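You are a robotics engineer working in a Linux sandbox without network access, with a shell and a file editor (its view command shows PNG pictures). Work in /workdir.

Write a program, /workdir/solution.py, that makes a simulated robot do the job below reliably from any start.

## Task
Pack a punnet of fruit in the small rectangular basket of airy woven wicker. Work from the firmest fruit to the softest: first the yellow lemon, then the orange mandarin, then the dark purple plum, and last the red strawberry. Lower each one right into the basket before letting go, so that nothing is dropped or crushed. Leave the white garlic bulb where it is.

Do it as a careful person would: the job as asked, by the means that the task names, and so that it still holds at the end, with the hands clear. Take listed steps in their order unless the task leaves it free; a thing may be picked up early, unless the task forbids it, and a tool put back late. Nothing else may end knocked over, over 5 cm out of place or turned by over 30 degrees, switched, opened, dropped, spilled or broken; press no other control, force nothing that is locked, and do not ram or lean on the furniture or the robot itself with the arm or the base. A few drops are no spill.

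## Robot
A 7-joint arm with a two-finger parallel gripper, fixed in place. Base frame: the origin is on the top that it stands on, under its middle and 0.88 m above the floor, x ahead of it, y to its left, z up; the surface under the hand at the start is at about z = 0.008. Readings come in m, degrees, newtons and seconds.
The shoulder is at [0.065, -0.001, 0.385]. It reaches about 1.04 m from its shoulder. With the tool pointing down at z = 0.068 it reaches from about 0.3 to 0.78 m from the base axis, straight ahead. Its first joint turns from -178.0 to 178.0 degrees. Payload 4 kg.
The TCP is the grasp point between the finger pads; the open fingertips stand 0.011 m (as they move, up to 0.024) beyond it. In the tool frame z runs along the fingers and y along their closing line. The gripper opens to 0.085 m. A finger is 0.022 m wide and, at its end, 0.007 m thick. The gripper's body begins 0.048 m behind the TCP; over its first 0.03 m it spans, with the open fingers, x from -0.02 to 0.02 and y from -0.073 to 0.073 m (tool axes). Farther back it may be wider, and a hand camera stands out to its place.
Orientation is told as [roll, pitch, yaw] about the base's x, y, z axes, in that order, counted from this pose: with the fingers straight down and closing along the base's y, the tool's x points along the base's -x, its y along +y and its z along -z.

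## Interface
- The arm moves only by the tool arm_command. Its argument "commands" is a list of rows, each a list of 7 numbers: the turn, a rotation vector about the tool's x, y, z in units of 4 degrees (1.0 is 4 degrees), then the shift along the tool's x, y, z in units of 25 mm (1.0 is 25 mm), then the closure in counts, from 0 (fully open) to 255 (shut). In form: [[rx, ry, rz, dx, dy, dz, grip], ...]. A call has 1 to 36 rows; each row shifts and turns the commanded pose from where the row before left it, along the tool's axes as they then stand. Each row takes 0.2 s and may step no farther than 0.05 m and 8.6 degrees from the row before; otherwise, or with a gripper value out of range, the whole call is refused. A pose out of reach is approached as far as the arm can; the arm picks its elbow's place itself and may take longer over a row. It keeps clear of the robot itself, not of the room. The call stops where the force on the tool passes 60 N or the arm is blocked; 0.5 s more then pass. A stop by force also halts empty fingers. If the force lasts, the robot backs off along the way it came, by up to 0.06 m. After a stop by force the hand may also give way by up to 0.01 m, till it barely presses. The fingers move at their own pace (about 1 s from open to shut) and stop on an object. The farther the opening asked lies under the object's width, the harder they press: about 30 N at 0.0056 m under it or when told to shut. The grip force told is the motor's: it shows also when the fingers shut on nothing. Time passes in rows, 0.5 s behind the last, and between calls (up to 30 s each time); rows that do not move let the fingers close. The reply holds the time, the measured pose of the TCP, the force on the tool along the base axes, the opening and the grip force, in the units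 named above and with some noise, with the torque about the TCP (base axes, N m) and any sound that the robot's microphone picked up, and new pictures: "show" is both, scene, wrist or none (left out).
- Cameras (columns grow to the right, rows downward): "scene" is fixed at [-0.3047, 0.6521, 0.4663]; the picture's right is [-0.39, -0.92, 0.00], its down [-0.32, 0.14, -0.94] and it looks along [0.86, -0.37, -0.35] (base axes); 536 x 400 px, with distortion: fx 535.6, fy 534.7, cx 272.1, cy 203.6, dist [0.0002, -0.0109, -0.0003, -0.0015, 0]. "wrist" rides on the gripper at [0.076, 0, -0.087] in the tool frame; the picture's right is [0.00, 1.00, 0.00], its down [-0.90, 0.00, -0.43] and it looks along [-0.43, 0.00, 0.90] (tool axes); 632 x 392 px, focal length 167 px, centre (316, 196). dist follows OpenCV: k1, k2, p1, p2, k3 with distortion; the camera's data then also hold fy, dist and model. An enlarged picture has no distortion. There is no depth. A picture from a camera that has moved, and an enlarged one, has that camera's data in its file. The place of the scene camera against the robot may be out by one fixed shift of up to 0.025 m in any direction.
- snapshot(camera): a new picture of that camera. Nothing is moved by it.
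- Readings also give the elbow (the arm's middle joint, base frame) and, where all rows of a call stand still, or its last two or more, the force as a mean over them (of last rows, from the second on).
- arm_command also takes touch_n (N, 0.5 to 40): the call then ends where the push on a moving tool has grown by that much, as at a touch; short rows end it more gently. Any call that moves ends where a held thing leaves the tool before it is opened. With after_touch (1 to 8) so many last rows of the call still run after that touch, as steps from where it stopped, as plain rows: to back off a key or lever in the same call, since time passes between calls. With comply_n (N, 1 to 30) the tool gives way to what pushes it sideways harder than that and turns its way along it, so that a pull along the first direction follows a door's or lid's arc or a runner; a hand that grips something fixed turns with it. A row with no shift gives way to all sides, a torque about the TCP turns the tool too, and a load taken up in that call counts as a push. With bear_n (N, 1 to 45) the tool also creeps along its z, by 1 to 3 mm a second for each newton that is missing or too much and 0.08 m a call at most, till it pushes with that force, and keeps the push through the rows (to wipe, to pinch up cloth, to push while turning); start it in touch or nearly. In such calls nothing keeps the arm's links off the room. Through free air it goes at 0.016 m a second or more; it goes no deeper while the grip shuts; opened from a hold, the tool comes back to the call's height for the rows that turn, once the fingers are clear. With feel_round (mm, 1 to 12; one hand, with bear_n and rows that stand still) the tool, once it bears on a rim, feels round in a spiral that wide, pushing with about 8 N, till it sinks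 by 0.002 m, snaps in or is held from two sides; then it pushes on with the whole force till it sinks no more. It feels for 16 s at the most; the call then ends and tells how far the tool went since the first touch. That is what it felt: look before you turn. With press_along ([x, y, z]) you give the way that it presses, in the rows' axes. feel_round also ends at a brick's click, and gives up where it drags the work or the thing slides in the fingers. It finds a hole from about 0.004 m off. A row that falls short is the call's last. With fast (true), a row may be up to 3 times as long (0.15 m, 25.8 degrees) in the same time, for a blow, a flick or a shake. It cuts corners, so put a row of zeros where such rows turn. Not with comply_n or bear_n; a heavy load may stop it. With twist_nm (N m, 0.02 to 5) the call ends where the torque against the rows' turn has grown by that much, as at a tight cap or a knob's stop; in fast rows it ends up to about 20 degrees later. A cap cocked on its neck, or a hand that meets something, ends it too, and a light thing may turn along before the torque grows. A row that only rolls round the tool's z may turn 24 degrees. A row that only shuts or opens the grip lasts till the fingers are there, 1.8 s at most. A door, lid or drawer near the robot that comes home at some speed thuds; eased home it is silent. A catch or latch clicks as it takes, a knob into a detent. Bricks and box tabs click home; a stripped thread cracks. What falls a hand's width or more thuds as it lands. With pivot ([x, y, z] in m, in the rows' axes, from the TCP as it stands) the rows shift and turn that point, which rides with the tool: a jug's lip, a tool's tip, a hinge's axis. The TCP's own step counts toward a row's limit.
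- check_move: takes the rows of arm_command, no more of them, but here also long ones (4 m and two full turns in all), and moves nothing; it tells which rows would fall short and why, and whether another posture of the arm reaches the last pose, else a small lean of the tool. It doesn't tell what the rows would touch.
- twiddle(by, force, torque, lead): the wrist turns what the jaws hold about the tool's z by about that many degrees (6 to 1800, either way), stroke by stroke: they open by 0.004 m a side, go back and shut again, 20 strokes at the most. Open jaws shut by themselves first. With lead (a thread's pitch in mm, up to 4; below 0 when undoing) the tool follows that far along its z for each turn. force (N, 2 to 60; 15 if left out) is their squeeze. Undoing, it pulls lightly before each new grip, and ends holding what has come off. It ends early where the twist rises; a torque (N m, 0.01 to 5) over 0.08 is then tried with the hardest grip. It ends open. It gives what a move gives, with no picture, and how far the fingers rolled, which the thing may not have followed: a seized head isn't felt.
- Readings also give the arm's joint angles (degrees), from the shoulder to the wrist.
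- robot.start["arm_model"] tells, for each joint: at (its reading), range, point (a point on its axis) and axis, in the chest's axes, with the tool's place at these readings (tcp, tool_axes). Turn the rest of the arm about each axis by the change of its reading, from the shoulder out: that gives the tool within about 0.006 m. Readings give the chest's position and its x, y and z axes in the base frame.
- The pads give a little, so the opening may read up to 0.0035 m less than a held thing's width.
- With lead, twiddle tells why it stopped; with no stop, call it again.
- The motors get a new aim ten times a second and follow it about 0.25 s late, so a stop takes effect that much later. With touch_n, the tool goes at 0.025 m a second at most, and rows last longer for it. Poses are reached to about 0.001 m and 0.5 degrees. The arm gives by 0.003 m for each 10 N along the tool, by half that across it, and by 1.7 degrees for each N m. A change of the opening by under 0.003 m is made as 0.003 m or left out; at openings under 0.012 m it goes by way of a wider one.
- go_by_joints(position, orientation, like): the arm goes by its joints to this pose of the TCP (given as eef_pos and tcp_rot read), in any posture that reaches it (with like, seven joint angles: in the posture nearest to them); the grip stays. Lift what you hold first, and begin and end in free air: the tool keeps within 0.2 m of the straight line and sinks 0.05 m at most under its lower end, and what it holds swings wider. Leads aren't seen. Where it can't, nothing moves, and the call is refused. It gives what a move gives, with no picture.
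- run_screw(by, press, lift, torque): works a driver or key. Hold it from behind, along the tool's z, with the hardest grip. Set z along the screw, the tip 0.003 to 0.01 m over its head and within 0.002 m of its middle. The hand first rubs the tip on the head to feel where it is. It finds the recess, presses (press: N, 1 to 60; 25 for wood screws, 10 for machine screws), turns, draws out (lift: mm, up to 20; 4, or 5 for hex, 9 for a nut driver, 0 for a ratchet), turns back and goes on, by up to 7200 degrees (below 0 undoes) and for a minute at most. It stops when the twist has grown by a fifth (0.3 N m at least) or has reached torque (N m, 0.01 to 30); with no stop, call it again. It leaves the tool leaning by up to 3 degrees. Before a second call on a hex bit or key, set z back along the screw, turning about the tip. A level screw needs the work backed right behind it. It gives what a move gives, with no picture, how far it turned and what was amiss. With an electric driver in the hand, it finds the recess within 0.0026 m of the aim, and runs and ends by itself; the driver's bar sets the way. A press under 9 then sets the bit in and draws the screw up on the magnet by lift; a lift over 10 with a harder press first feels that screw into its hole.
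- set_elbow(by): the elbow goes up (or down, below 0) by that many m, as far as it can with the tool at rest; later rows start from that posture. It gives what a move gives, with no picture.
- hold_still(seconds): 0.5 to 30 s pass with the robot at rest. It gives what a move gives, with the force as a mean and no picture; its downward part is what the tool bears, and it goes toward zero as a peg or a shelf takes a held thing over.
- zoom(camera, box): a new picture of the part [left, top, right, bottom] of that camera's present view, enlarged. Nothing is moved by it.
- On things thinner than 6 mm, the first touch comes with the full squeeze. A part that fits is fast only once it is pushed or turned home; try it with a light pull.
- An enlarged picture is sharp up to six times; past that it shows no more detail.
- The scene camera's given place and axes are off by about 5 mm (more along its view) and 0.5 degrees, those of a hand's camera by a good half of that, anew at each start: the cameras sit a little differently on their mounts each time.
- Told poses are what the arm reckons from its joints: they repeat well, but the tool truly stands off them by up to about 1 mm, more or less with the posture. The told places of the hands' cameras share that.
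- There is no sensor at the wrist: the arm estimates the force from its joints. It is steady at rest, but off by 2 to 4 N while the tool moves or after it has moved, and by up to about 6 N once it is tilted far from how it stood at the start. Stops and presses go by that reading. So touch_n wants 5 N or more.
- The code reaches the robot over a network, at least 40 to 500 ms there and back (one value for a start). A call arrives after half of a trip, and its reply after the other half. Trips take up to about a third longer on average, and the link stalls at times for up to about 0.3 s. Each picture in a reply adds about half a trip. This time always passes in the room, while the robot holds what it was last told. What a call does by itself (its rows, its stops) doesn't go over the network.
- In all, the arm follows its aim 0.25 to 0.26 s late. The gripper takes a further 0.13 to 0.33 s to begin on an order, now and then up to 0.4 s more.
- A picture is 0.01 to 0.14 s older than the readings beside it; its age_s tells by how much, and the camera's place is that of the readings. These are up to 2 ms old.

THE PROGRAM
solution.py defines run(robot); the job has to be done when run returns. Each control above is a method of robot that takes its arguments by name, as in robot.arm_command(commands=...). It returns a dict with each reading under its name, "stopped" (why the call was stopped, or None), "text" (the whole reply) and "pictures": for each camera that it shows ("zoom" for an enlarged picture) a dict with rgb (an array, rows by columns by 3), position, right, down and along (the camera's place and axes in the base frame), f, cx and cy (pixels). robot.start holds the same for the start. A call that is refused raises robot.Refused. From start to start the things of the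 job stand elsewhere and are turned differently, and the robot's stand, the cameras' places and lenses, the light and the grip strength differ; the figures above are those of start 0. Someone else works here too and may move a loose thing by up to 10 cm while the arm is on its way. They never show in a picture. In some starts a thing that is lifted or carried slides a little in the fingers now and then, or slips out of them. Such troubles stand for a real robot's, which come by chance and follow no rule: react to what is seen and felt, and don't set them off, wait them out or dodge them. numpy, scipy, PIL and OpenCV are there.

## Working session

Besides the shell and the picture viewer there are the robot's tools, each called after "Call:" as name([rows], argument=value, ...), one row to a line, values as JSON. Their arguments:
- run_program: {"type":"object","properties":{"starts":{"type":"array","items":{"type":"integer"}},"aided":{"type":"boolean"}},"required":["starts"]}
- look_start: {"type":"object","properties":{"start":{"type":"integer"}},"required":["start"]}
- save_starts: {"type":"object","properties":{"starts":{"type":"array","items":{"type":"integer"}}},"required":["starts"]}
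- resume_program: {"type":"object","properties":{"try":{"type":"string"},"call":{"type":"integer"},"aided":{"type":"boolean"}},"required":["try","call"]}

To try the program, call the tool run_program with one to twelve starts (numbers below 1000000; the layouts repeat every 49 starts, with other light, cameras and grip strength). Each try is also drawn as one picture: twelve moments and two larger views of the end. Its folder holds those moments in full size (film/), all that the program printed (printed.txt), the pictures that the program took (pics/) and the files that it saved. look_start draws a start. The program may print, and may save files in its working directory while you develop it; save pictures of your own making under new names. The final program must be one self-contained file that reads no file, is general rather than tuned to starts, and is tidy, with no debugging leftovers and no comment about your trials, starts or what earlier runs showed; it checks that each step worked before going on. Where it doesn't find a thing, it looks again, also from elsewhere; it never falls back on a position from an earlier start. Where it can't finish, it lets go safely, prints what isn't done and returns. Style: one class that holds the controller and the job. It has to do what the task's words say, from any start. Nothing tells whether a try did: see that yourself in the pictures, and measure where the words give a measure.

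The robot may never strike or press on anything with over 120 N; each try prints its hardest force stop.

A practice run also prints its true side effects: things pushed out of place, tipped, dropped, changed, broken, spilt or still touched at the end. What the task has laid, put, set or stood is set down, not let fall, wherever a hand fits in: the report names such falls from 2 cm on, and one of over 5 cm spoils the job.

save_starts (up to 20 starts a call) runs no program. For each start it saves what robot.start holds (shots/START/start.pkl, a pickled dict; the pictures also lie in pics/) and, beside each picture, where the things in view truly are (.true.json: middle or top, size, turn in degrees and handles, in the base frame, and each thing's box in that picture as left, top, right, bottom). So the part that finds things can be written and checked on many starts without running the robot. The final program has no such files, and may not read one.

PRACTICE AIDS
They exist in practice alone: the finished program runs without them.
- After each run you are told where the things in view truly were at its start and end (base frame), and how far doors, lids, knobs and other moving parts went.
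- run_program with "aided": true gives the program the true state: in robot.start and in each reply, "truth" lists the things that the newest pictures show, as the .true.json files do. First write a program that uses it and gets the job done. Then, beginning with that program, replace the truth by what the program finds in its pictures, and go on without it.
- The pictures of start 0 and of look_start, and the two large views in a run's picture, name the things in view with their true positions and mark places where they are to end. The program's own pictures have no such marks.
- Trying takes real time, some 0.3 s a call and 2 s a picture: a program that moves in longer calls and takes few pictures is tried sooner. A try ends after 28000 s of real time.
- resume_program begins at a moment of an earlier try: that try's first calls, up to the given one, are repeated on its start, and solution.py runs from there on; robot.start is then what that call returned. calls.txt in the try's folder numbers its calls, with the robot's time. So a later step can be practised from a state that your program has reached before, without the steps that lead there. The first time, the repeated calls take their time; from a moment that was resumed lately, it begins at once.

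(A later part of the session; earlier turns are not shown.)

View /workdir/pics/m.png

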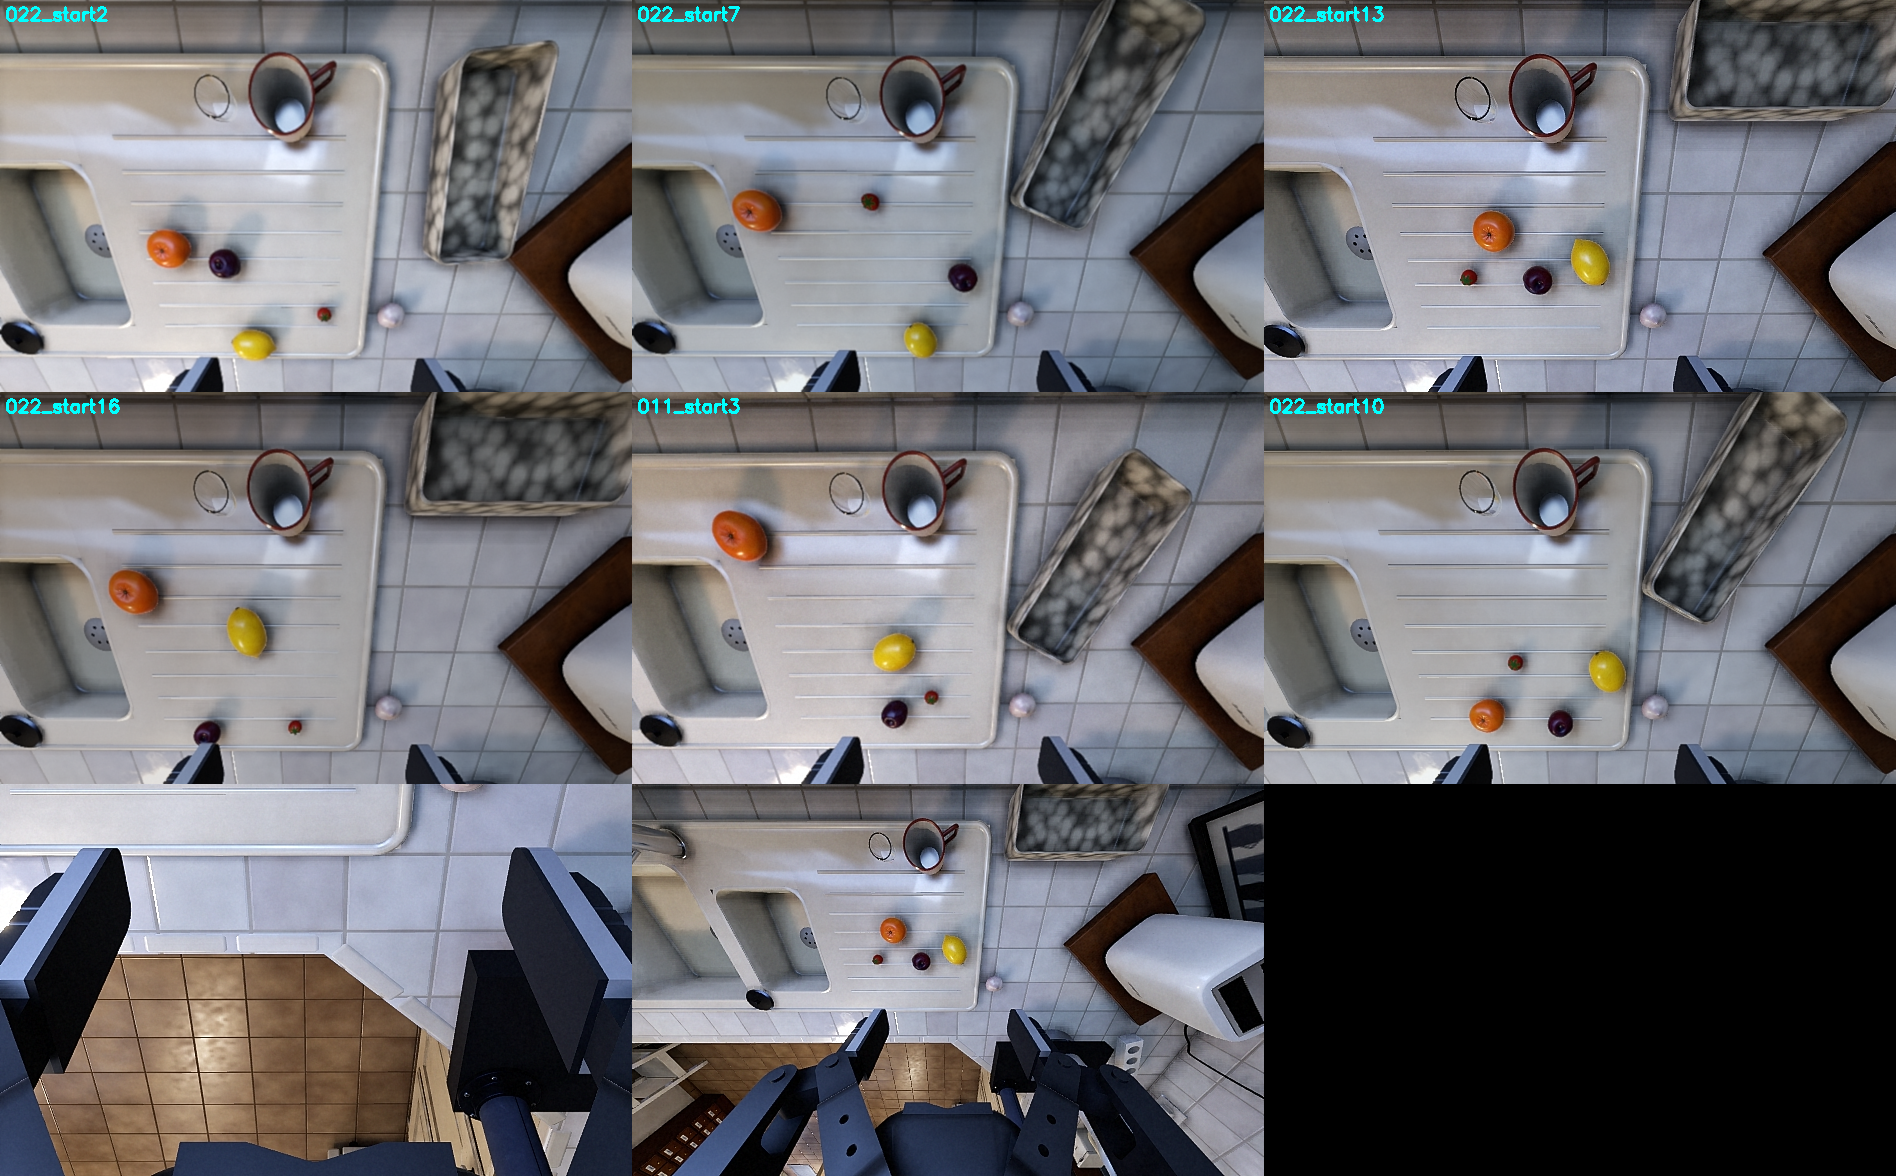

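View /workdir/pics/m2.png

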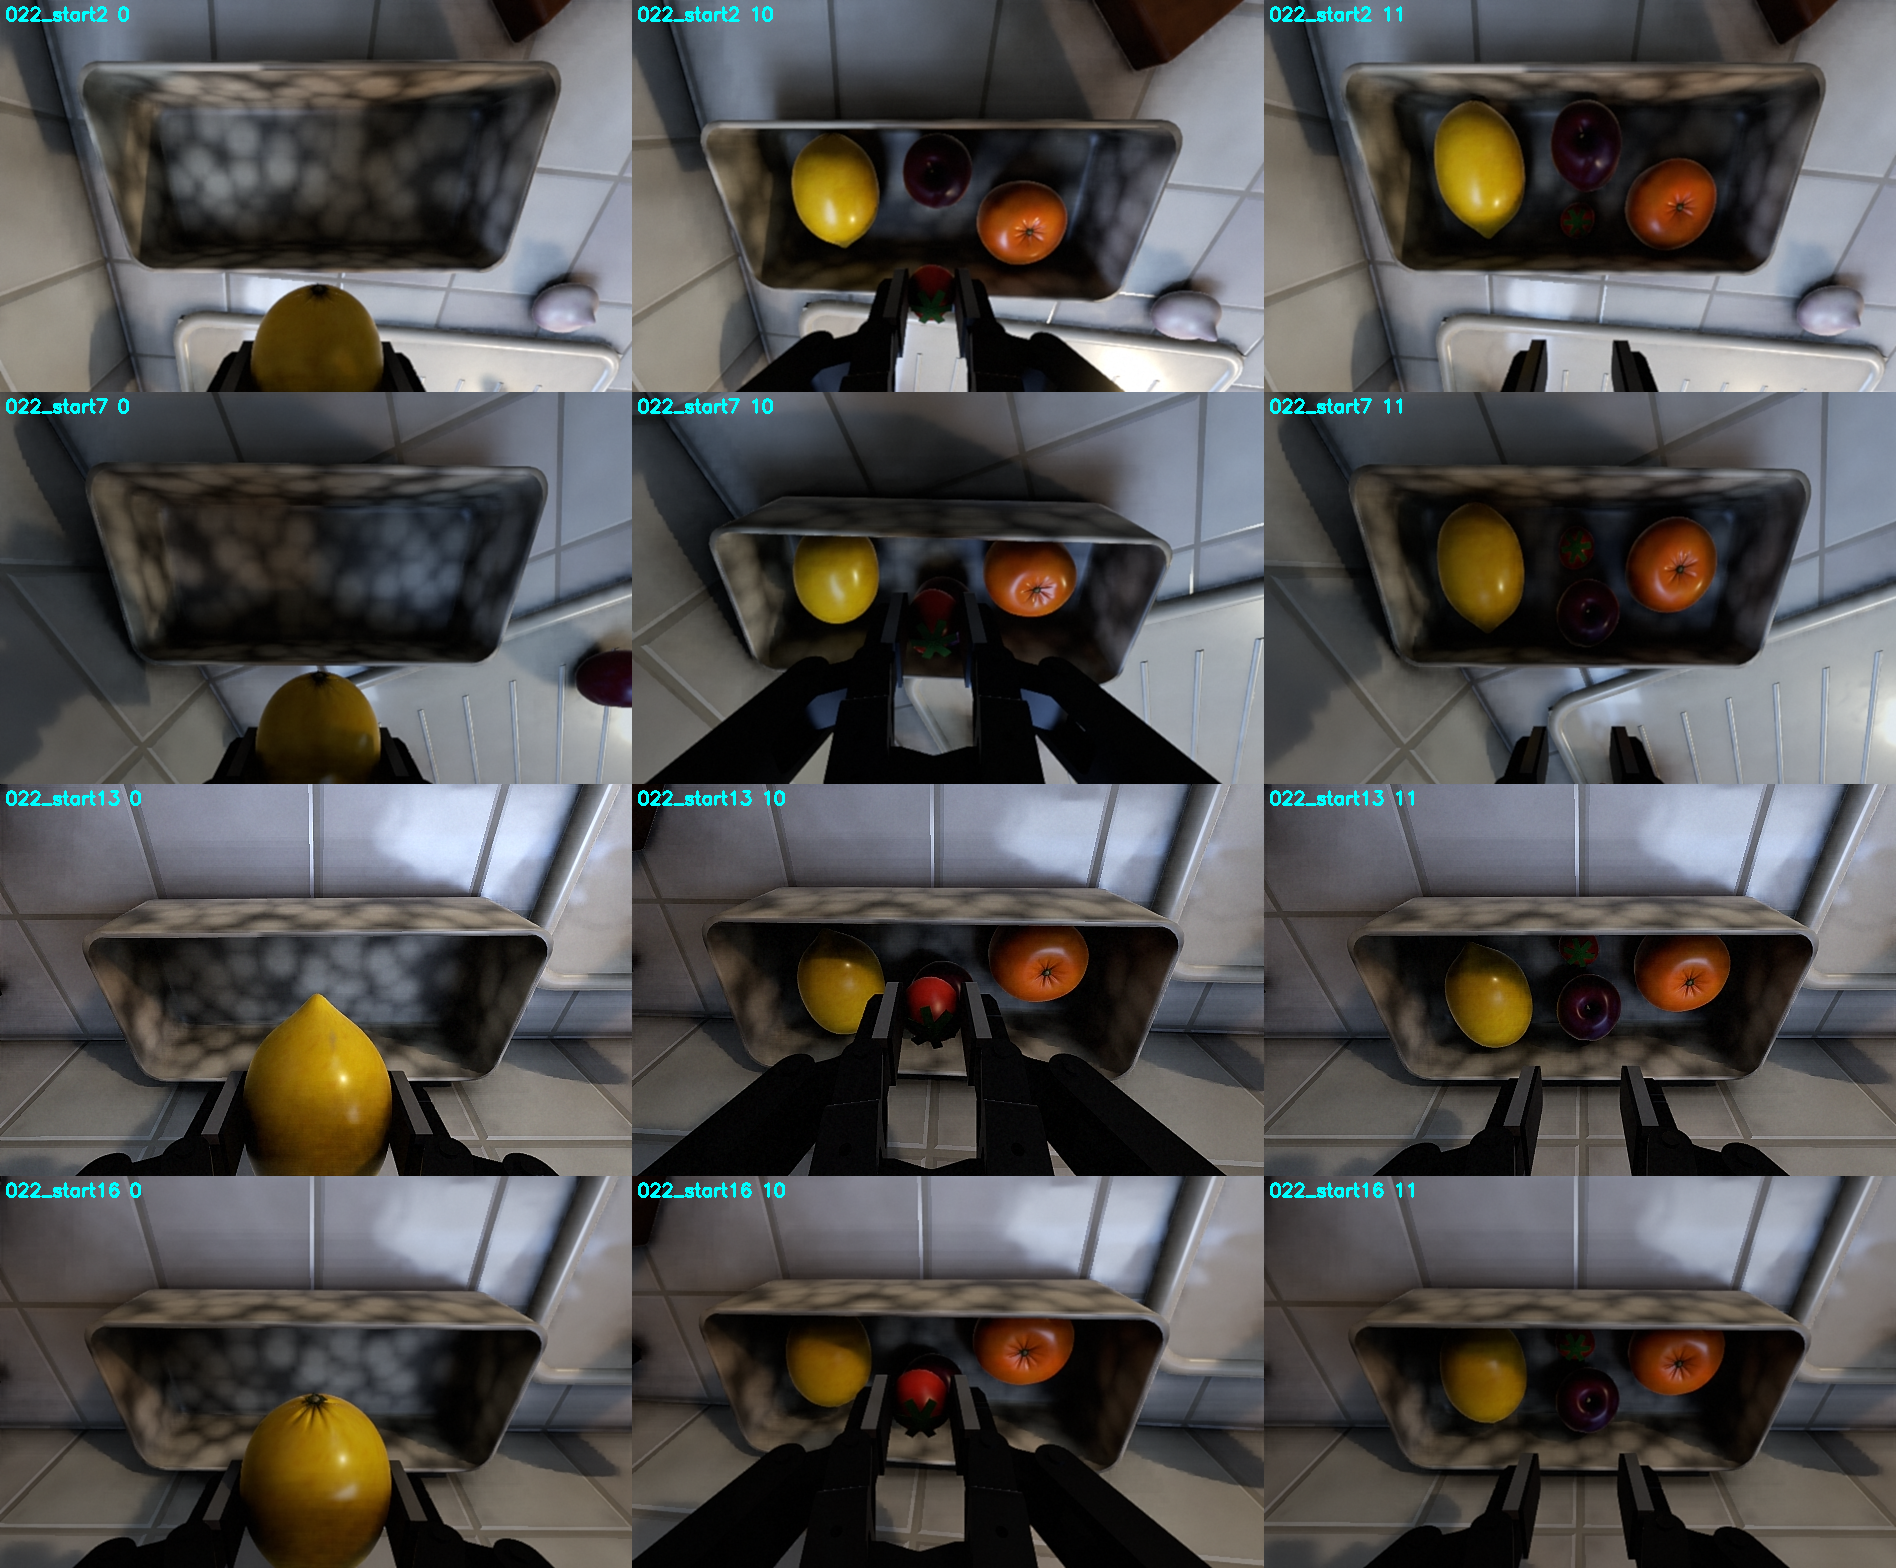

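```bash
cd /workdir; ls; ls dev runs; cat dev/core.py
```

```text
dev
pics
runs
shots
solution.py
start0
dev:
base.py
build.py
core.py
counter
errs
hood.py
kin.py
layout.py
logs.py
mont.py
trace.py
tri.py
vision_truth.py
x1.py
x2.py

runs:
002_start0
003_start0
004_start0
005_start2
006_start0
006_start11
006_start2
006_start4
006_start5
006_start9
007_start2
008_start0
008_start1
009_start0
009_start1
010_start1
011_start1
011_start12
011_start18
011_start3
011_start5
011_start8
012_start5
013_start5
014_start5
015_start5
016_start5
017_start5
018_start5
019_start5
020_start103
020_start106
020_start110
020_start12
020_start5
020_start54
020_start57
020_start61
020_start8
021_start0
021_start103
021_start110
021_start12
021_start49
021_start5
021_start54
021_start57
021_start8
021_start98
022_start10
022_start11
022_start13
022_start14
022_start15
022_start16
022_start17
022_start2
022_start4
022_start6
022_start7
022_start9
"""Pack a lemon, a mandarin, a plum and a strawberry into a wicker basket, firmest first.

A pose is a 6-vector: the TCP's place (m), the hand's lean (a level rotation vector, rad)
and its yaw (rad). A basket is (x, y, heading). All places are in the base frame.
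"""
from collections import namedtuple

import cv2
import numpy as np
from scipy.optimize import least_squares
from scipy.spatial.transform import Rotation

# radii: half sizes (m); depth: how far the fingertips reach past the middle (m);
# under: how far under its width the jaws are asked to close (m). Much more would crush it; with
# much less the jaws take it for empty air and push through with all their force;
# slot: its place along and across the basket (m), and the hand's turn, roll and pitch there (deg).
Kind = namedtuple("Kind", "radii depth under slot")
Body = namedtuple("Body", "centre axes")

FRUIT = {
    "lemon": Kind(np.array([0.0425, 0.029, 0.028]), 0.013, 0.007, (-0.072, 0.0, 0, -17, 0)),
    "mandarin": Kind(np.array([0.031, 0.031, 0.023]), 0.011, 0.007, (0.064, -0.014, 0, 13, 0)),
    "plum": Kind(np.array([0.0255, 0.024, 0.0265]), 0.013, 0.0075, (0.005, 0.020, 14, 0, 6)),
    "strawberry": Kind(np.array([0.0145, 0.013, 0.0135]), 0.009, 0.0055, (-0.006, -0.025, 0, 0, 0)),
}

BASKET_HALF = np.array([0.125, 0.055])
BASKET_CORNER = 0.015
BASKET_WALL = 0.004
BASKET_RIM = 0.070
MUG_RADIUS, MUG_TOP = 0.045, 0.110

# The fixed kitchen: the drainboard's level, the back wall, and the highest TCP level at which
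# the arm, with its elbow swung out to the left, passes under the hood over the corner.
BOARD_Z = 0.008
WALL_X = 0.724
LOW_Z = 0.17
SWING = np.radians(68)

STAGE = np.array([0.27, 0.43, 0.32])
SURVEY = np.array([0.45, 0.37, 0.38, 0.0, 0.0, np.pi])
SURVEY_JOINTS = np.array([77.0, 53.0, 86.0, 67.0, -53.0, 101.0, -8.0])
MAX_OPENING = 0.085
DOWN = np.diag([-1.0, 1.0, -1.0])
UP = np.array([0.0, 0.0, 1.0])


class PunnetPacker:
    """The robot's controller and the packing job."""

    def __init__(self, robot):
        self.robot = robot
        self.state = robot.start
        self.opening = MAX_OPENING
        self.random = np.random.default_rng(0)

        model = robot.start["arm_model"]
        joints = np.array(model["point"] + [model["tcp"]]) + robot.start["chest position"]
        self.shoulder = joints[1]
        self.upper_arm, self.forearm, self.hand_length = np.linalg.norm(
            np.diff(joints[[1, 3, 5, 7]], axis=0), axis=1)

        wrist = robot.start["pictures"]["wrist"]
        tool = self.axes(self.pose)
        self.lens = {key: wrist[key] for key in ("f", "cx", "cy")}
        self.frame = np.array(wrist["rgb"].shape[1::-1])
        self.mount = tool.T @ (wrist["position"] - self.pose[:3])
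        self.mount_axes = tool.T @ np.column_stack([wrist["right"], wrist["down"], wrist["along"]])
        self.mount_error = np.zeros(3)

        self.basket = None
        self.mug = None
        self.fruit = {}
        self.packed = []
        self.held = None
        self.in_hand = None
        self.slot_signs = None

    # ------------------------------------------------------------------ geometry

    @staticmethod
    def wrap(angle):
        return (angle + np.pi) % (2 * np.pi) - np.pi

    @staticmethod
    def unit(vector):
        return vector / np.maximum(np.linalg.norm(vector, axis=-1, keepdims=True), 1e-12)

    @staticmethod
    def spin(yaw):
        return Rotation.from_rotvec(np.multiply.outer(yaw, UP)).as_matrix()

    def axes(self, pose):
        """The tool's axes, as columns, for one pose or many."""
        lean = Rotation.from_rotvec(pose[..., 3:] * [1, 1, 0]).as_matrix()
        return lean @ self.spin(pose[..., 5]) @ DOWN

    def pose_of(self, place, axes):
        fingers = axes[..., 2]
        lean = self.unit(np.cross(fingers, UP)) * np.arccos(np.clip(-fingers[..., 2:], -1, 1))
        level = Rotation.from_rotvec(-lean).as_matrix() @ axes @ DOWN
        yaw = np.arctan2(level[..., 1, 0], level[..., 0, 0])
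        return np.concatenate([place, lean[..., :2], yaw[..., None]], axis=-1)

    @property
    def pose(self):
        turn = Rotation.from_euler("xyz", self.state["tcp_rot"], degrees=True).as_matrix()
        return self.pose_of(np.array(self.state["eef_pos"]), turn @ DOWN)

    def backed(self, pose, distance):
        """The pose drawn back along the fingers."""
        moved = pose.copy()
        moved[..., :3] -= self.axes(pose)[..., 2] * np.asarray(distance)[..., None]
        return moved

    def raised(self, pose, height):
        """The pose drawn back along the fingers till the TCP is at that height."""
        return self.backed(pose, (pose[..., 2] - height) / self.axes(pose)[..., 2, 2])

    def in_basket_frame(self, points):
        return (points - [*self.basket[:2], 0.0]) @ self.spin(self.basket[2])

    def inside_basket(self, point):
        return bool(np.all(np.abs(self.in_basket_frame(point)[:2]) < BASKET_HALF))

    # ------------------------------------------------------------------ the arm

    def arm_frame(self, pose):
        """The wrist's place and distance, and the axes out to it, to the left and up."""
        wrist = self.backed(pose, self.hand_length)[..., :3]
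        span = np.linalg.norm(wrist - self.shoulder, axis=-1, keepdims=True)
        out = (wrist - self.shoulder) / span
        left = self.unit(np.cross(UP, out))
        return wrist, span, out, left, np.cross(out, left)

    def swing(self):
        """How far the elbow is swung out to the left, about the line from shoulder to wrist."""
        _, _, _, left, up = self.arm_frame(self.pose)
        elbow = np.array(self.state["elbow"]) - self.shoulder
        return np.arctan2(elbow @ left, elbow @ up)

    def elbow_at(self, pose, swing):
        _, span, out, left, up = self.arm_frame(pose)
        along = (span ** 2 + self.upper_arm ** 2 - self.forearm ** 2) / (2 * span)
        aside = np.sqrt(np.maximum(self.upper_arm ** 2 - along ** 2, 0.0))
        return self.shoulder + along * out + aside * (np.cos(swing) * up + np.sin(swing) * left)

    def last_joint(self, pose, swing=SWING):
        """The angle that the arm's last joint takes at a pose."""
        axes = self.axes(pose)
        forearm = self.arm_frame(pose)[0] - self.elbow_at(pose, swing)
        hinge = np.cross(forearm, axes[..., 2])
        return np.arctan2(np.sum(hinge * axes[..., 0], -1), -np.sum(hinge * axes[..., 1], -1))

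    def strain(self, pose):
        """Zero where the arm takes a pose with ease; grows near the ends of its reach and joints."""
        span = self.arm_frame(pose)[1][..., 0]
        joint = self.last_joint(pose)
        too_far = np.maximum(span - (self.upper_arm + self.forearm - 0.014), 0.0)
        too_near = np.maximum(0.28 - span, 0.0)
        twisted = np.maximum(joint - np.radians(150), 0) + np.maximum(-joint - np.radians(160), 0)
        return too_far + too_near + 0.03 * twisted

    def counts(self):
        return int(np.clip(round(255 * (1 - self.opening / MAX_OPENING)), 0, 255))

    def command(self, rows, **options):
        self.state = self.robot.arm_command(commands=np.asarray(rows, float).tolist(), **options)
        if self.held and not self.grips():
            self.rest()
            if not self.grips():
                self.regain_hold()

    def rest(self, seconds=0.5):
        self.state = self.robot.hold_still(seconds=seconds)

    @staticmethod
    def line(start, goal, step=0.03):
        """Poses one row apart from start to goal."""
        change = goal - start
        turn = np.linalg.norm(change[3:5]) + abs(change[5])
        count = int(np.ceil(max(np.linalg.norm(change[:3]) / step, turn / np.radians(7.5), 1)))
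        return start + np.linspace(0, 1, count + 1)[1:, None] * change

    def follow(self, path, **options):
        """Run along the poses; returns why the arm stopped, or None."""
        for first in range(0, len(path), 30):
            poses = np.vstack([self.pose, path[first:first + 30]])
            axes = self.axes(poses)
            back = axes[:-1].transpose(0, 2, 1)
            turns = Rotation.from_matrix(back @ axes[1:]).as_rotvec(degrees=True) / 4
            shifts = np.einsum("nij,nj->ni", back, np.diff(poses[:, :3], axis=0)) / 0.025
            if np.linalg.norm(turns[0]) > 2.1 or np.linalg.norm(shifts[0]) > 1.95:
                return "it fell short"
            grip = np.full((len(turns), 1), self.counts())
            self.command(np.hstack([turns, shifts, grip]), **options)
            if self.state["stopped"]:
                return self.state["stopped"]
        return None

    def off_by(self, goal):
        """The way from the present pose to the goal, turning the short way round."""
        change = goal - self.pose
        change[5] = self.wrap(change[5])
        return change

    def move(self, goal, step=0.03, **options):
        """Go straight to a pose nearby; returns why the arm stopped, or None."""
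        return self.follow(self.line(self.pose, self.pose + self.off_by(goal), step), **options)

    def arrive(self, goal):
        """Go straight to a pose in free air, and make sure of it."""
        for _ in range(3):
            change = self.off_by(goal)
            if np.linalg.norm(change[:3]) < 0.0015 and np.linalg.norm(change[3:]) < 0.012:
                return
            stopped = self.move(goal)
            if stopped:
                raise RuntimeError(f"the arm was stopped: {stopped}")
        if np.linalg.norm(self.off_by(goal)[:3]) > 0.005:
            raise RuntimeError("a pose was out of reach")

    def feel_down(self, goal, step):
        """Go gently to a pose; False if something is in the way."""
        for _ in range(4):
            before = np.array(self.state["force"])
            if not self.move(goal, step, touch_n=6.0):
                return True
            left = np.linalg.norm(self.off_by(goal)[:3])
            if left < 0.002:
                return True
            if np.linalg.norm(self.state["force"] - before) > 3.5:
                return False
        return False

    def keep_elbow_out(self):
        """Restore the elbow's swing, here or else in mid counter, where it has more room."""
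        for place in (None, SURVEY[:2]):
            if abs(self.swing() - SWING) < np.radians(9):
                return
            if place is not None:
                self.travel(np.r_[place, self.pose[2], 0.0, 0.0, self.pose[5]])
            rise = self.elbow_at(self.pose, SWING)[2] - self.elbow_at(self.pose, self.swing())[2]
            if abs(rise) > 0.015:
                self.state = self.robot.set_elbow(by=float(rise))

    def travel(self, goal):
        """Cross the counter: over what stands on it, under the hood, turning away from the wall."""
        start, goal = self.pose, goal.copy()
        joint_now = np.radians(self.state["joint angles"][6])
        joint_turn = self.last_joint(goal) - joint_now
        goal[5] = start[5] + joint_turn - self.wrap(joint_turn - (goal[5] - start[5]))

        for level in (self.travel_height(), self.travel_height() + MUG_TOP - BASKET_RIM):
            for limit in (WALL_X, WALL_X - 0.13):
                stops = [start]
                for end in (start, goal):
                    over = self.raised(end, max(min(end[2], LOW_Z), level))
                    over[0] = min(over[0], limit)
                    stops.append(over)
                stops.append(goal)
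                path = np.vstack([self.line(a, b) for a, b in zip(stops, stops[1:])
                                  if np.abs(a - b).max() > 0.002] or [goal])
                room = self.room_clearance(self.placed_points(path, self.hand_and_load()))
                if room.min() > min(0.015, room[0] - 0.002, room[-1] - 0.002):
                    break
            else:
                continue
            break
        stopped = self.follow(path)
        if stopped:
            raise RuntimeError(f"the arm was stopped: {stopped}")
        self.arrive(goal)

    def travel_height(self):
        """The TCP level at which the fingers and their load pass over the basket and the fruit."""
        hang = 0.025
        if self.held:
            hang = max(hang, self.in_hand.centre[2] + FRUIT[self.held].radii[1] + 0.004)
        return BASKET_RIM + 0.018 + hang

    def take_posture(self):
        """Leave the hood behind, then go to the survey pose with the elbow swung out to the left."""
        away = self.pose
        away[5] += (np.arctan2(STAGE[1], STAGE[0]) - np.arctan2(away[1], away[0])
                    - 0.5 * np.radians(self.state["joint angles"][6]))
        away[:3] = STAGE
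        self.arrive(away)
        like = SURVEY_JOINTS.copy()
        if self.state["joint angles"][1] < 0:
            like[:3] = like[0] - 180, -like[1], like[2] - 180
        angles = Rotation.from_matrix(self.axes(SURVEY) @ DOWN).as_euler("xyz", degrees=True)
        self.state = self.robot.go_by_joints(
            position=SURVEY[:3].tolist(), orientation=angles.tolist(), like=like.tolist())
        if self.state["stopped"] or self.swing() < SWING / 2:
            raise RuntimeError("the elbow did not swing out")

    # ------------------------------------------------------------------ the gripper

    @staticmethod
    def tip_reach(opening):
        """How far the fingertips stand beyond the TCP."""
        return np.sqrt(0.0572 ** 2 - (opening / 2 - 0.005) ** 2) - 0.032

    def set_opening(self, opening):
        """Drive the fingers to an opening and wait till they are there or rest on something."""
        self.opening = float(np.clip(opening, 0.0, MAX_OPENING))
        self.state = self.robot.arm_command(commands=[[0, 0, 0, 0, 0, 0, self.counts()]])
        for _ in range(4):
            width = self.state["grip_width"]
            if abs(width - self.opening) < 0.001 and self.state["grasp_force"] < 1.0:
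                return
            self.rest()
            if abs(self.state["grip_width"] - width) < 0.0003:
                return

    def grips(self):
        return self.state["grasp_force"] > 1.5

    def squeeze(self, name, width):
< truncated lines 407-470 >
...   def outline_distance(self, points):
        """Signed level distance from the basket's outline, positive outside."""
        over = np.abs(self.in_basket_frame(points)[..., :2]) - (BASKET_HALF - BASKET_CORNER)
        along, across = over[..., 0], over[..., 1]
        return self.prism_distance(along, across) - BASKET_CORNER

    def basket_clearance(self, points, inside):
        outline = self.outline_distance(points)
        level = -outline - BASKET_WALL if inside else outline
        return self.prism_distance(level, points[..., 2] - BASKET_RIM).min(-1)

    def room_clearance(self, points):
        distance = WALL_X - points[..., 0]
        if self.mug is not None:
            level = np.linalg.norm(points[..., :2] - self.mug, axis=-1) - MUG_RADIUS
            distance = np.minimum(distance, self.prism_distance(level, points[..., 2] - MUG_TOP))
        return distance.min(-1)

    def fruit_clearance(self, points, but):
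        least = np.full(len(points), 0.1)
        for name, body in self.fruit.items():
            if name != but and np.linalg.norm(points[:, 0] - body.centre, axis=1).min() < 0.2:
                radii = FRUIT[name].radii + 0.0005
                scaled = (points - body.centre) @ (body.axes / radii)
                size = np.linalg.norm(scaled, axis=-1)
                distance = size * (size - 1) / np.linalg.norm(scaled / radii, axis=-1)
                least = np.minimum(least, distance.min(-1))
        return least

    @staticmethod
    def soft_least(values, softness=0.0015):
        return -softness * np.logaddexp.reduce(-np.array(values) / softness, axis=0)

    # ------------------------------------------------------------------ planning

    @staticmethod
    def half_height(name, axes):
        return np.linalg.norm(axes[..., 2, :] * FRUIT[name].radii, axis=-1)

    @staticmethod
    def width_along(name, body, direction):
        return 2 * np.linalg.norm(direction @ body.axes * FRUIT[name].radii, axis=-1)

    def grasp_poses(self, name, turns):
        """The hand round a fruit, for each of these leans and yaws."""
        kind, body = FRUIT[name], self.fruit[name]
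        poses = np.hstack([np.tile(body.centre, (len(turns), 1)), turns])
        return self.backed(poses, self.tip_reach(2 * kind.radii[1]) - kind.depth)

    def plan_grasp(self, name, shunned=()):
        """The pose to take a fruit from, and the opening to come in with."""
        kind, body = FRUIT[name], self.fruit[name]
        outward = np.arctan2(*(body.centre - self.shoulder)[1::-1])
        leans = [(size * np.sin(outward + way), -size * np.cos(outward + way))
                 for size, way in [(np.radians(size), 0.0) for size in range(0, 46, 3)]
                 + [(0.25, way) for way in np.arange(1, 8) * np.pi / 4]]
        if name == "lemon":
            length = np.arctan2(body.axes[1, 0], body.axes[0, 0])
            yaws = length + np.radians([-16, -8, 0, 8, 16, 164, 172, 180, 188, 196])
        else:
            yaws = self.pose[5] + np.radians(np.arange(0, 360, 10))
        poses = self.grasp_poses(name, np.array([(*lean, yaw) for lean in leans for yaw in yaws]))
        axes = self.axes(poses)
        widths = self.width_along(name, body, axes[..., 1])
        inside = self.inside_basket(body.centre)
        ground = body.centre[2] - self.half_height(name, body.axes)
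        strain = self.strain(poses) + self.strain(self.raised(poses, self.hover_height(name)))
        cost = (3 * strain + 0.012 * np.linalg.norm(poses[:, 3:5], axis=1)
                + 0.02 * np.abs(axes[:, 2, 1])
                + 0.0006 * np.abs(self.last_joint(poses) - np.radians(self.state["joint angles"][6])))
        if name in ("lemon", "plum"):
            cost += 0.03 * np.abs(axes[..., 1] @ body.axes[:, 0])
        for pose in shunned:
            cost += 0.02 * np.cos(poses[:, 5] - pose[5]) ** 8

        options = []
        for gap in (0.014, 0.007):
            opening = 2 * kind.radii[1] + gap
            points = self.placed_points(poses, self.hand_points(opening), (0.0, 0.015, 0.04))
            clear = self.soft_least([
                np.full(len(poses), 0.014), self.fruit_clearance(points, name),
                self.basket_clearance(points, inside), self.room_clearance(points) - 0.008,
                0.006 + 3 * (points[..., 2].min(-1) - ground - 0.002)])
            total = cost - clear - 0.6 * gap
            best = np.argmin(total)
            options.append((total[best], clear[best], poses[best], widths[best] + gap))
        _, clear, pose, opening = min(options, key=lambda option: option[0])
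        if clear < -0.006 or self.strain(pose) > 0.012:
            raise RuntimeError(f"there is no way to get at the {name}")
        return pose, opening

    def hover_height(self, name):
        return max(self.fruit[name].centre[2] + 0.1, BASKET_RIM + 0.05)

    def plan_basket_view(self):
        """A pose over the basket, the fingers along its length, from which the camera sees it."""
        poses, cost = [], []
        for yaw in self.basket[2] + np.array([-0.5, 0.5]) * np.pi:
            ahead = self.spin(yaw)[:, 0]
            for shift in np.arange(0.075, -0.06, -0.015):
                for lean in (0.0, 0.2):
                    poses.append([*(self.basket[:2] + shift * ahead[:2]), 0.155,
                                  lean * ahead[1], -lean * ahead[0], yaw])
                    cost.append(-0.05 * shift + 0.002 * lean - 0.003 * (ahead[0] + ahead[1]))
        poses = np.array(poses)
        room = self.room_clearance(self.placed_points(poses, self.hand_and_load()))
        return poses[np.argmin(cost + 0.3 * self.strain(poses) - np.minimum(room, 0.025))]

    def slot_for(self, name):
        """The fruit's usual place in the basket, with the plum's side towards the wall."""
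        along, across, turn, roll, pitch = FRUIT[name].slot
        end, side = self.slot_signs
        return np.array([end * along, side * across,
                         *np.radians([end * side * turn, end * roll, side * pitch])])

    def release_poses(self, choices, flip):
        """The hand's poses that stand the held fruit on the basket's floor at these choices."""
        along, across, turn, roll, pitch = choices.T
        tilt = Rotation.from_euler("xyz", np.column_stack([roll, pitch, turn - np.pi / 2]))
        axes = self.spin(self.basket[2]) @ tilt.as_matrix() @ self.spin(flip) @ DOWN
        fruit_axes = axes @ self.in_hand.axes
        height = BASKET_WALL + self.half_height(self.held, fruit_axes)
        centres = (np.column_stack([along, across, height]) @ self.spin(self.basket[2]).T
                   + [*self.basket[:2], 0.0])
        return self.pose_of(centres - axes @ self.in_hand.centre, axes), fruit_axes

    def plan_release(self):
        """The pose that sets the held fruit down with most room, and how much room that is."""
        name = self.held
        slot = self.slot_for(name)
        flip = np.pi * (np.cos(self.pose[5] - self.basket[2] + np.pi / 2) < 0)
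        hand = self.hand_points(self.release_opening())
        load = self.skin(name, self.in_hand)

        def judge(choices):
            poses, fruit_axes = self.release_poses(choices, flip)
            fingers = self.placed_points(poses, hand, (0.0, 0.012, 0.03))
            fruit = self.placed_points(poses, load, (0.0, 0.015, 0.035))
            clear = self.soft_least([
                self.basket_clearance(fingers, True), self.fruit_clearance(fingers, name),
                self.basket_clearance(fruit, True) + 0.002, self.fruit_clearance(fruit, name) + 0.002,
                self.room_clearance(fingers) - 0.005,
                0.008 + 3 * (fingers[..., 2].min(-1) - BASKET_WALL - 0.003)], 0.0008)
            stray = np.linalg.norm(choices[:, :2] - slot[:2], axis=1)
            cost = (np.logaddexp(0, (0.007 - clear) / 0.001) * 0.001
                    + 0.6 * np.minimum(stray, 0.008) * (name != "strawberry") + 0.03 * stray
                    + 0.002 * np.linalg.norm(choices[:, 2:] - slot[2:], axis=1)
                    + 0.012 * (1 - fruit_axes[:, 2, 2]) + self.strain(poses))
            return cost, clear, poses

        span = np.array([0.09, 0.035, 1.2, 0.35, 0.4])
        results = [self.search(judge, slot, 0.2 * span, span)]
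        if results[0][1] < 0.003:
            seeds = self.random.uniform(-span, span, (1500, 5)) * [1, 1, 1, 0.7, 0.5]
            costs = np.concatenate([judge(part)[0] for part in np.split(seeds, 6)])
            results += [self.search(judge, seeds[index], 0.15 * span, span)
                        for index in np.argsort(costs)[:4]]
        _, clear, pose = min(results, key=lambda result: result[0])
        return pose, clear

    def search(self, judge, mean, spread, span):
        """Cross-entropy search for the cheapest choice within the span."""
        best = mean
        for _ in range(14):
            choices = np.clip(mean + spread * self.random.standard_normal((90, len(mean))), -span, span)
            choices[0] = best
            verdict = judge(choices)
            order = np.argsort(verdict[0])
            best, elite = choices[order[0]], choices[order[:12]]
            mean, spread = elite.mean(0), 0.5 * spread + 0.5 * elite.std(0)
        return [part[order[0]] for part in verdict]

    def release_opening(self):
        return self.state["grip_width"] + 0.0065

#VISION#

    # ------------------------------------------------------------------ the job

    def pick(self, name, shunned):
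        """Come down on a fruit in stages, looking anew at each, and lift it."""
        kind = FRUIT[name]
        grasp, opening = self.plan_grasp(name, shunned)
        self.opening = min(opening, MAX_OPENING)
        self.travel(self.raised(grasp, self.hover_height(name)))
        sightings = []
        if self.look_at_fruit(name, sightings) > 0.03:
            raise RuntimeError(f"the {name} has been moved")

        grasp, opening = self.plan_grasp(name, shunned)
        self.opening = min(opening, MAX_OPENING)
        if np.linalg.norm(self.off_by(grasp)[3:]) > 0.25:
            self.travel(self.raised(grasp, self.hover_height(name)))
        self.arrive(self.backed(grasp, 0.09))
        for back in (kind.radii[2] + kind.depth + 0.012, 0.0):
            goal = self.backed(grasp, back)
            if back:
                self.arrive(goal)
            elif not self.feel_down(goal, 0.005):
                shunned.append(grasp)
                raise RuntimeError(f"the fingers met something beside the {name}")
            if self.look_at_fruit(name, sightings) > 0.009:
                raise RuntimeError(f"the {name} has been moved")
            grasp = self.grasp_poses(name, grasp[None, 3:])[0]
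        if np.linalg.norm(self.off_by(grasp)[:3]) > 0.002:
            self.feel_down(grasp, 0.003)

        body, axes = self.fruit[name], self.axes(self.pose)
        if not self.squeeze(name, self.width_along(name, body, axes[:, 1])):
            shunned.append(grasp)
            raise RuntimeError(f"the fingers closed beside the {name}")
        self.held = name
        self.in_hand = Body(axes.T @ (body.centre - self.pose[:3]) * [1, 0, 1], axes.T @ body.axes)
        self.note_hold()
        del self.fruit[name]
        stopped = self.move(self.raised(self.pose, self.travel_height()), 0.015)
        if stopped:
            raise RuntimeError(f"the arm was stopped: {stopped}")

    def view_basket(self):
        """Go over the basket and find it and what lies in it, following it if it was moved."""
        for _ in range(4):
            self.keep_elbow_out()
            self.travel(self.plan_basket_view())
            if self.look_at_basket() < 0.03:
                return
        raise RuntimeError("the basket does not stay in view")

    def place(self):
        """Lower the held fruit onto the basket's floor and let go."""
        name = self.held
        self.view_basket()
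        if self.slot_signs is None:
            ahead = self.spin(self.basket[2])[0]
            self.slot_signs = (1 if ahead[0] < 0 else -1, 1 if ahead[1] > 0 else -1)
        self.check_hold()
        release, clear = self.plan_release()
        print(f"{name}: room {1000 * clear:.0f}")
        self.arrive(self.raised(release, self.travel_height()))
        if self.look_at_basket() > 0.004 or self.check_hold() > 0.003:
            raise RuntimeError("the basket or the fruit has shifted")

        if not self.feel_down(self.backed(release, 0.012), 0.005):
            raise RuntimeError(f"the {name} met something on its way down")
        self.check_hold()
        self.feel_down(self.backed(self.pose, -self.gap_below()), 0.002)
        if self.gap_below() > 0.008:
            raise RuntimeError(f"the {name} did not get down to the basket's floor")
        self.let_go()

    def held_body(self):
        axes = self.axes(self.pose)
        return Body(self.pose[:3] + axes @ self.in_hand.centre, axes @ self.in_hand.axes)

    def gap_below(self, ground=BASKET_WALL):
        """How far the hand can go along the fingers till the fruit or a fingertip is down."""
        body = self.held_body()
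        tips = self.placed_points(self.pose[None], self.hand_points(self.opening))[0, :, 2].min()
        lowest = min(body.centre[2] - self.half_height(self.held, body.axes), tips - 0.001)
        return (lowest - ground) / -self.axes(self.pose)[2, 2]

    def let_go(self):
        name, self.fruit[self.held] = self.held, self.held_body()
        opening, self.held = self.release_opening(), None
        self.set_opening(opening)
        if self.state["grasp_force"] > 1.0:
            self.set_opening(opening + 0.004)
        self.move(self.backed(self.pose, 0.03), 0.008)
        self.withdraw()

    def withdraw(self):
        """Draw the hand back along the fingers till it is above everything."""
        if self.pose[2] < self.travel_height() - 0.003:
            self.move(self.raised(self.pose, self.travel_height()), 0.02)

    def pack(self, name):
        """Get one fruit into the basket, starting afresh after each setback."""
        shunned = []
        for _ in range(10):
            try:
                self.withdraw()
                if not self.held:
                    if name not in self.fruit:
                        self.survey(name)
                    self.pick(name, shunned)
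                self.place()
                self.packed.append(name)
                self.view_basket()
                if name in self.fruit and self.inside_basket(self.fruit[name].centre):
                    return True
                self.packed.remove(name)
            except (RuntimeError, self.robot.Refused) as setback:
                print(f"{name}: {setback}")
        return False

    def run(self):
        self.take_posture()
        self.survey(None)
        for name in FRUIT:
            if not self.pack(name):
                break
        self.withdraw()
        print("packed", self.packed)


def run(robot):
    PunnetPacker(robot).run()
```

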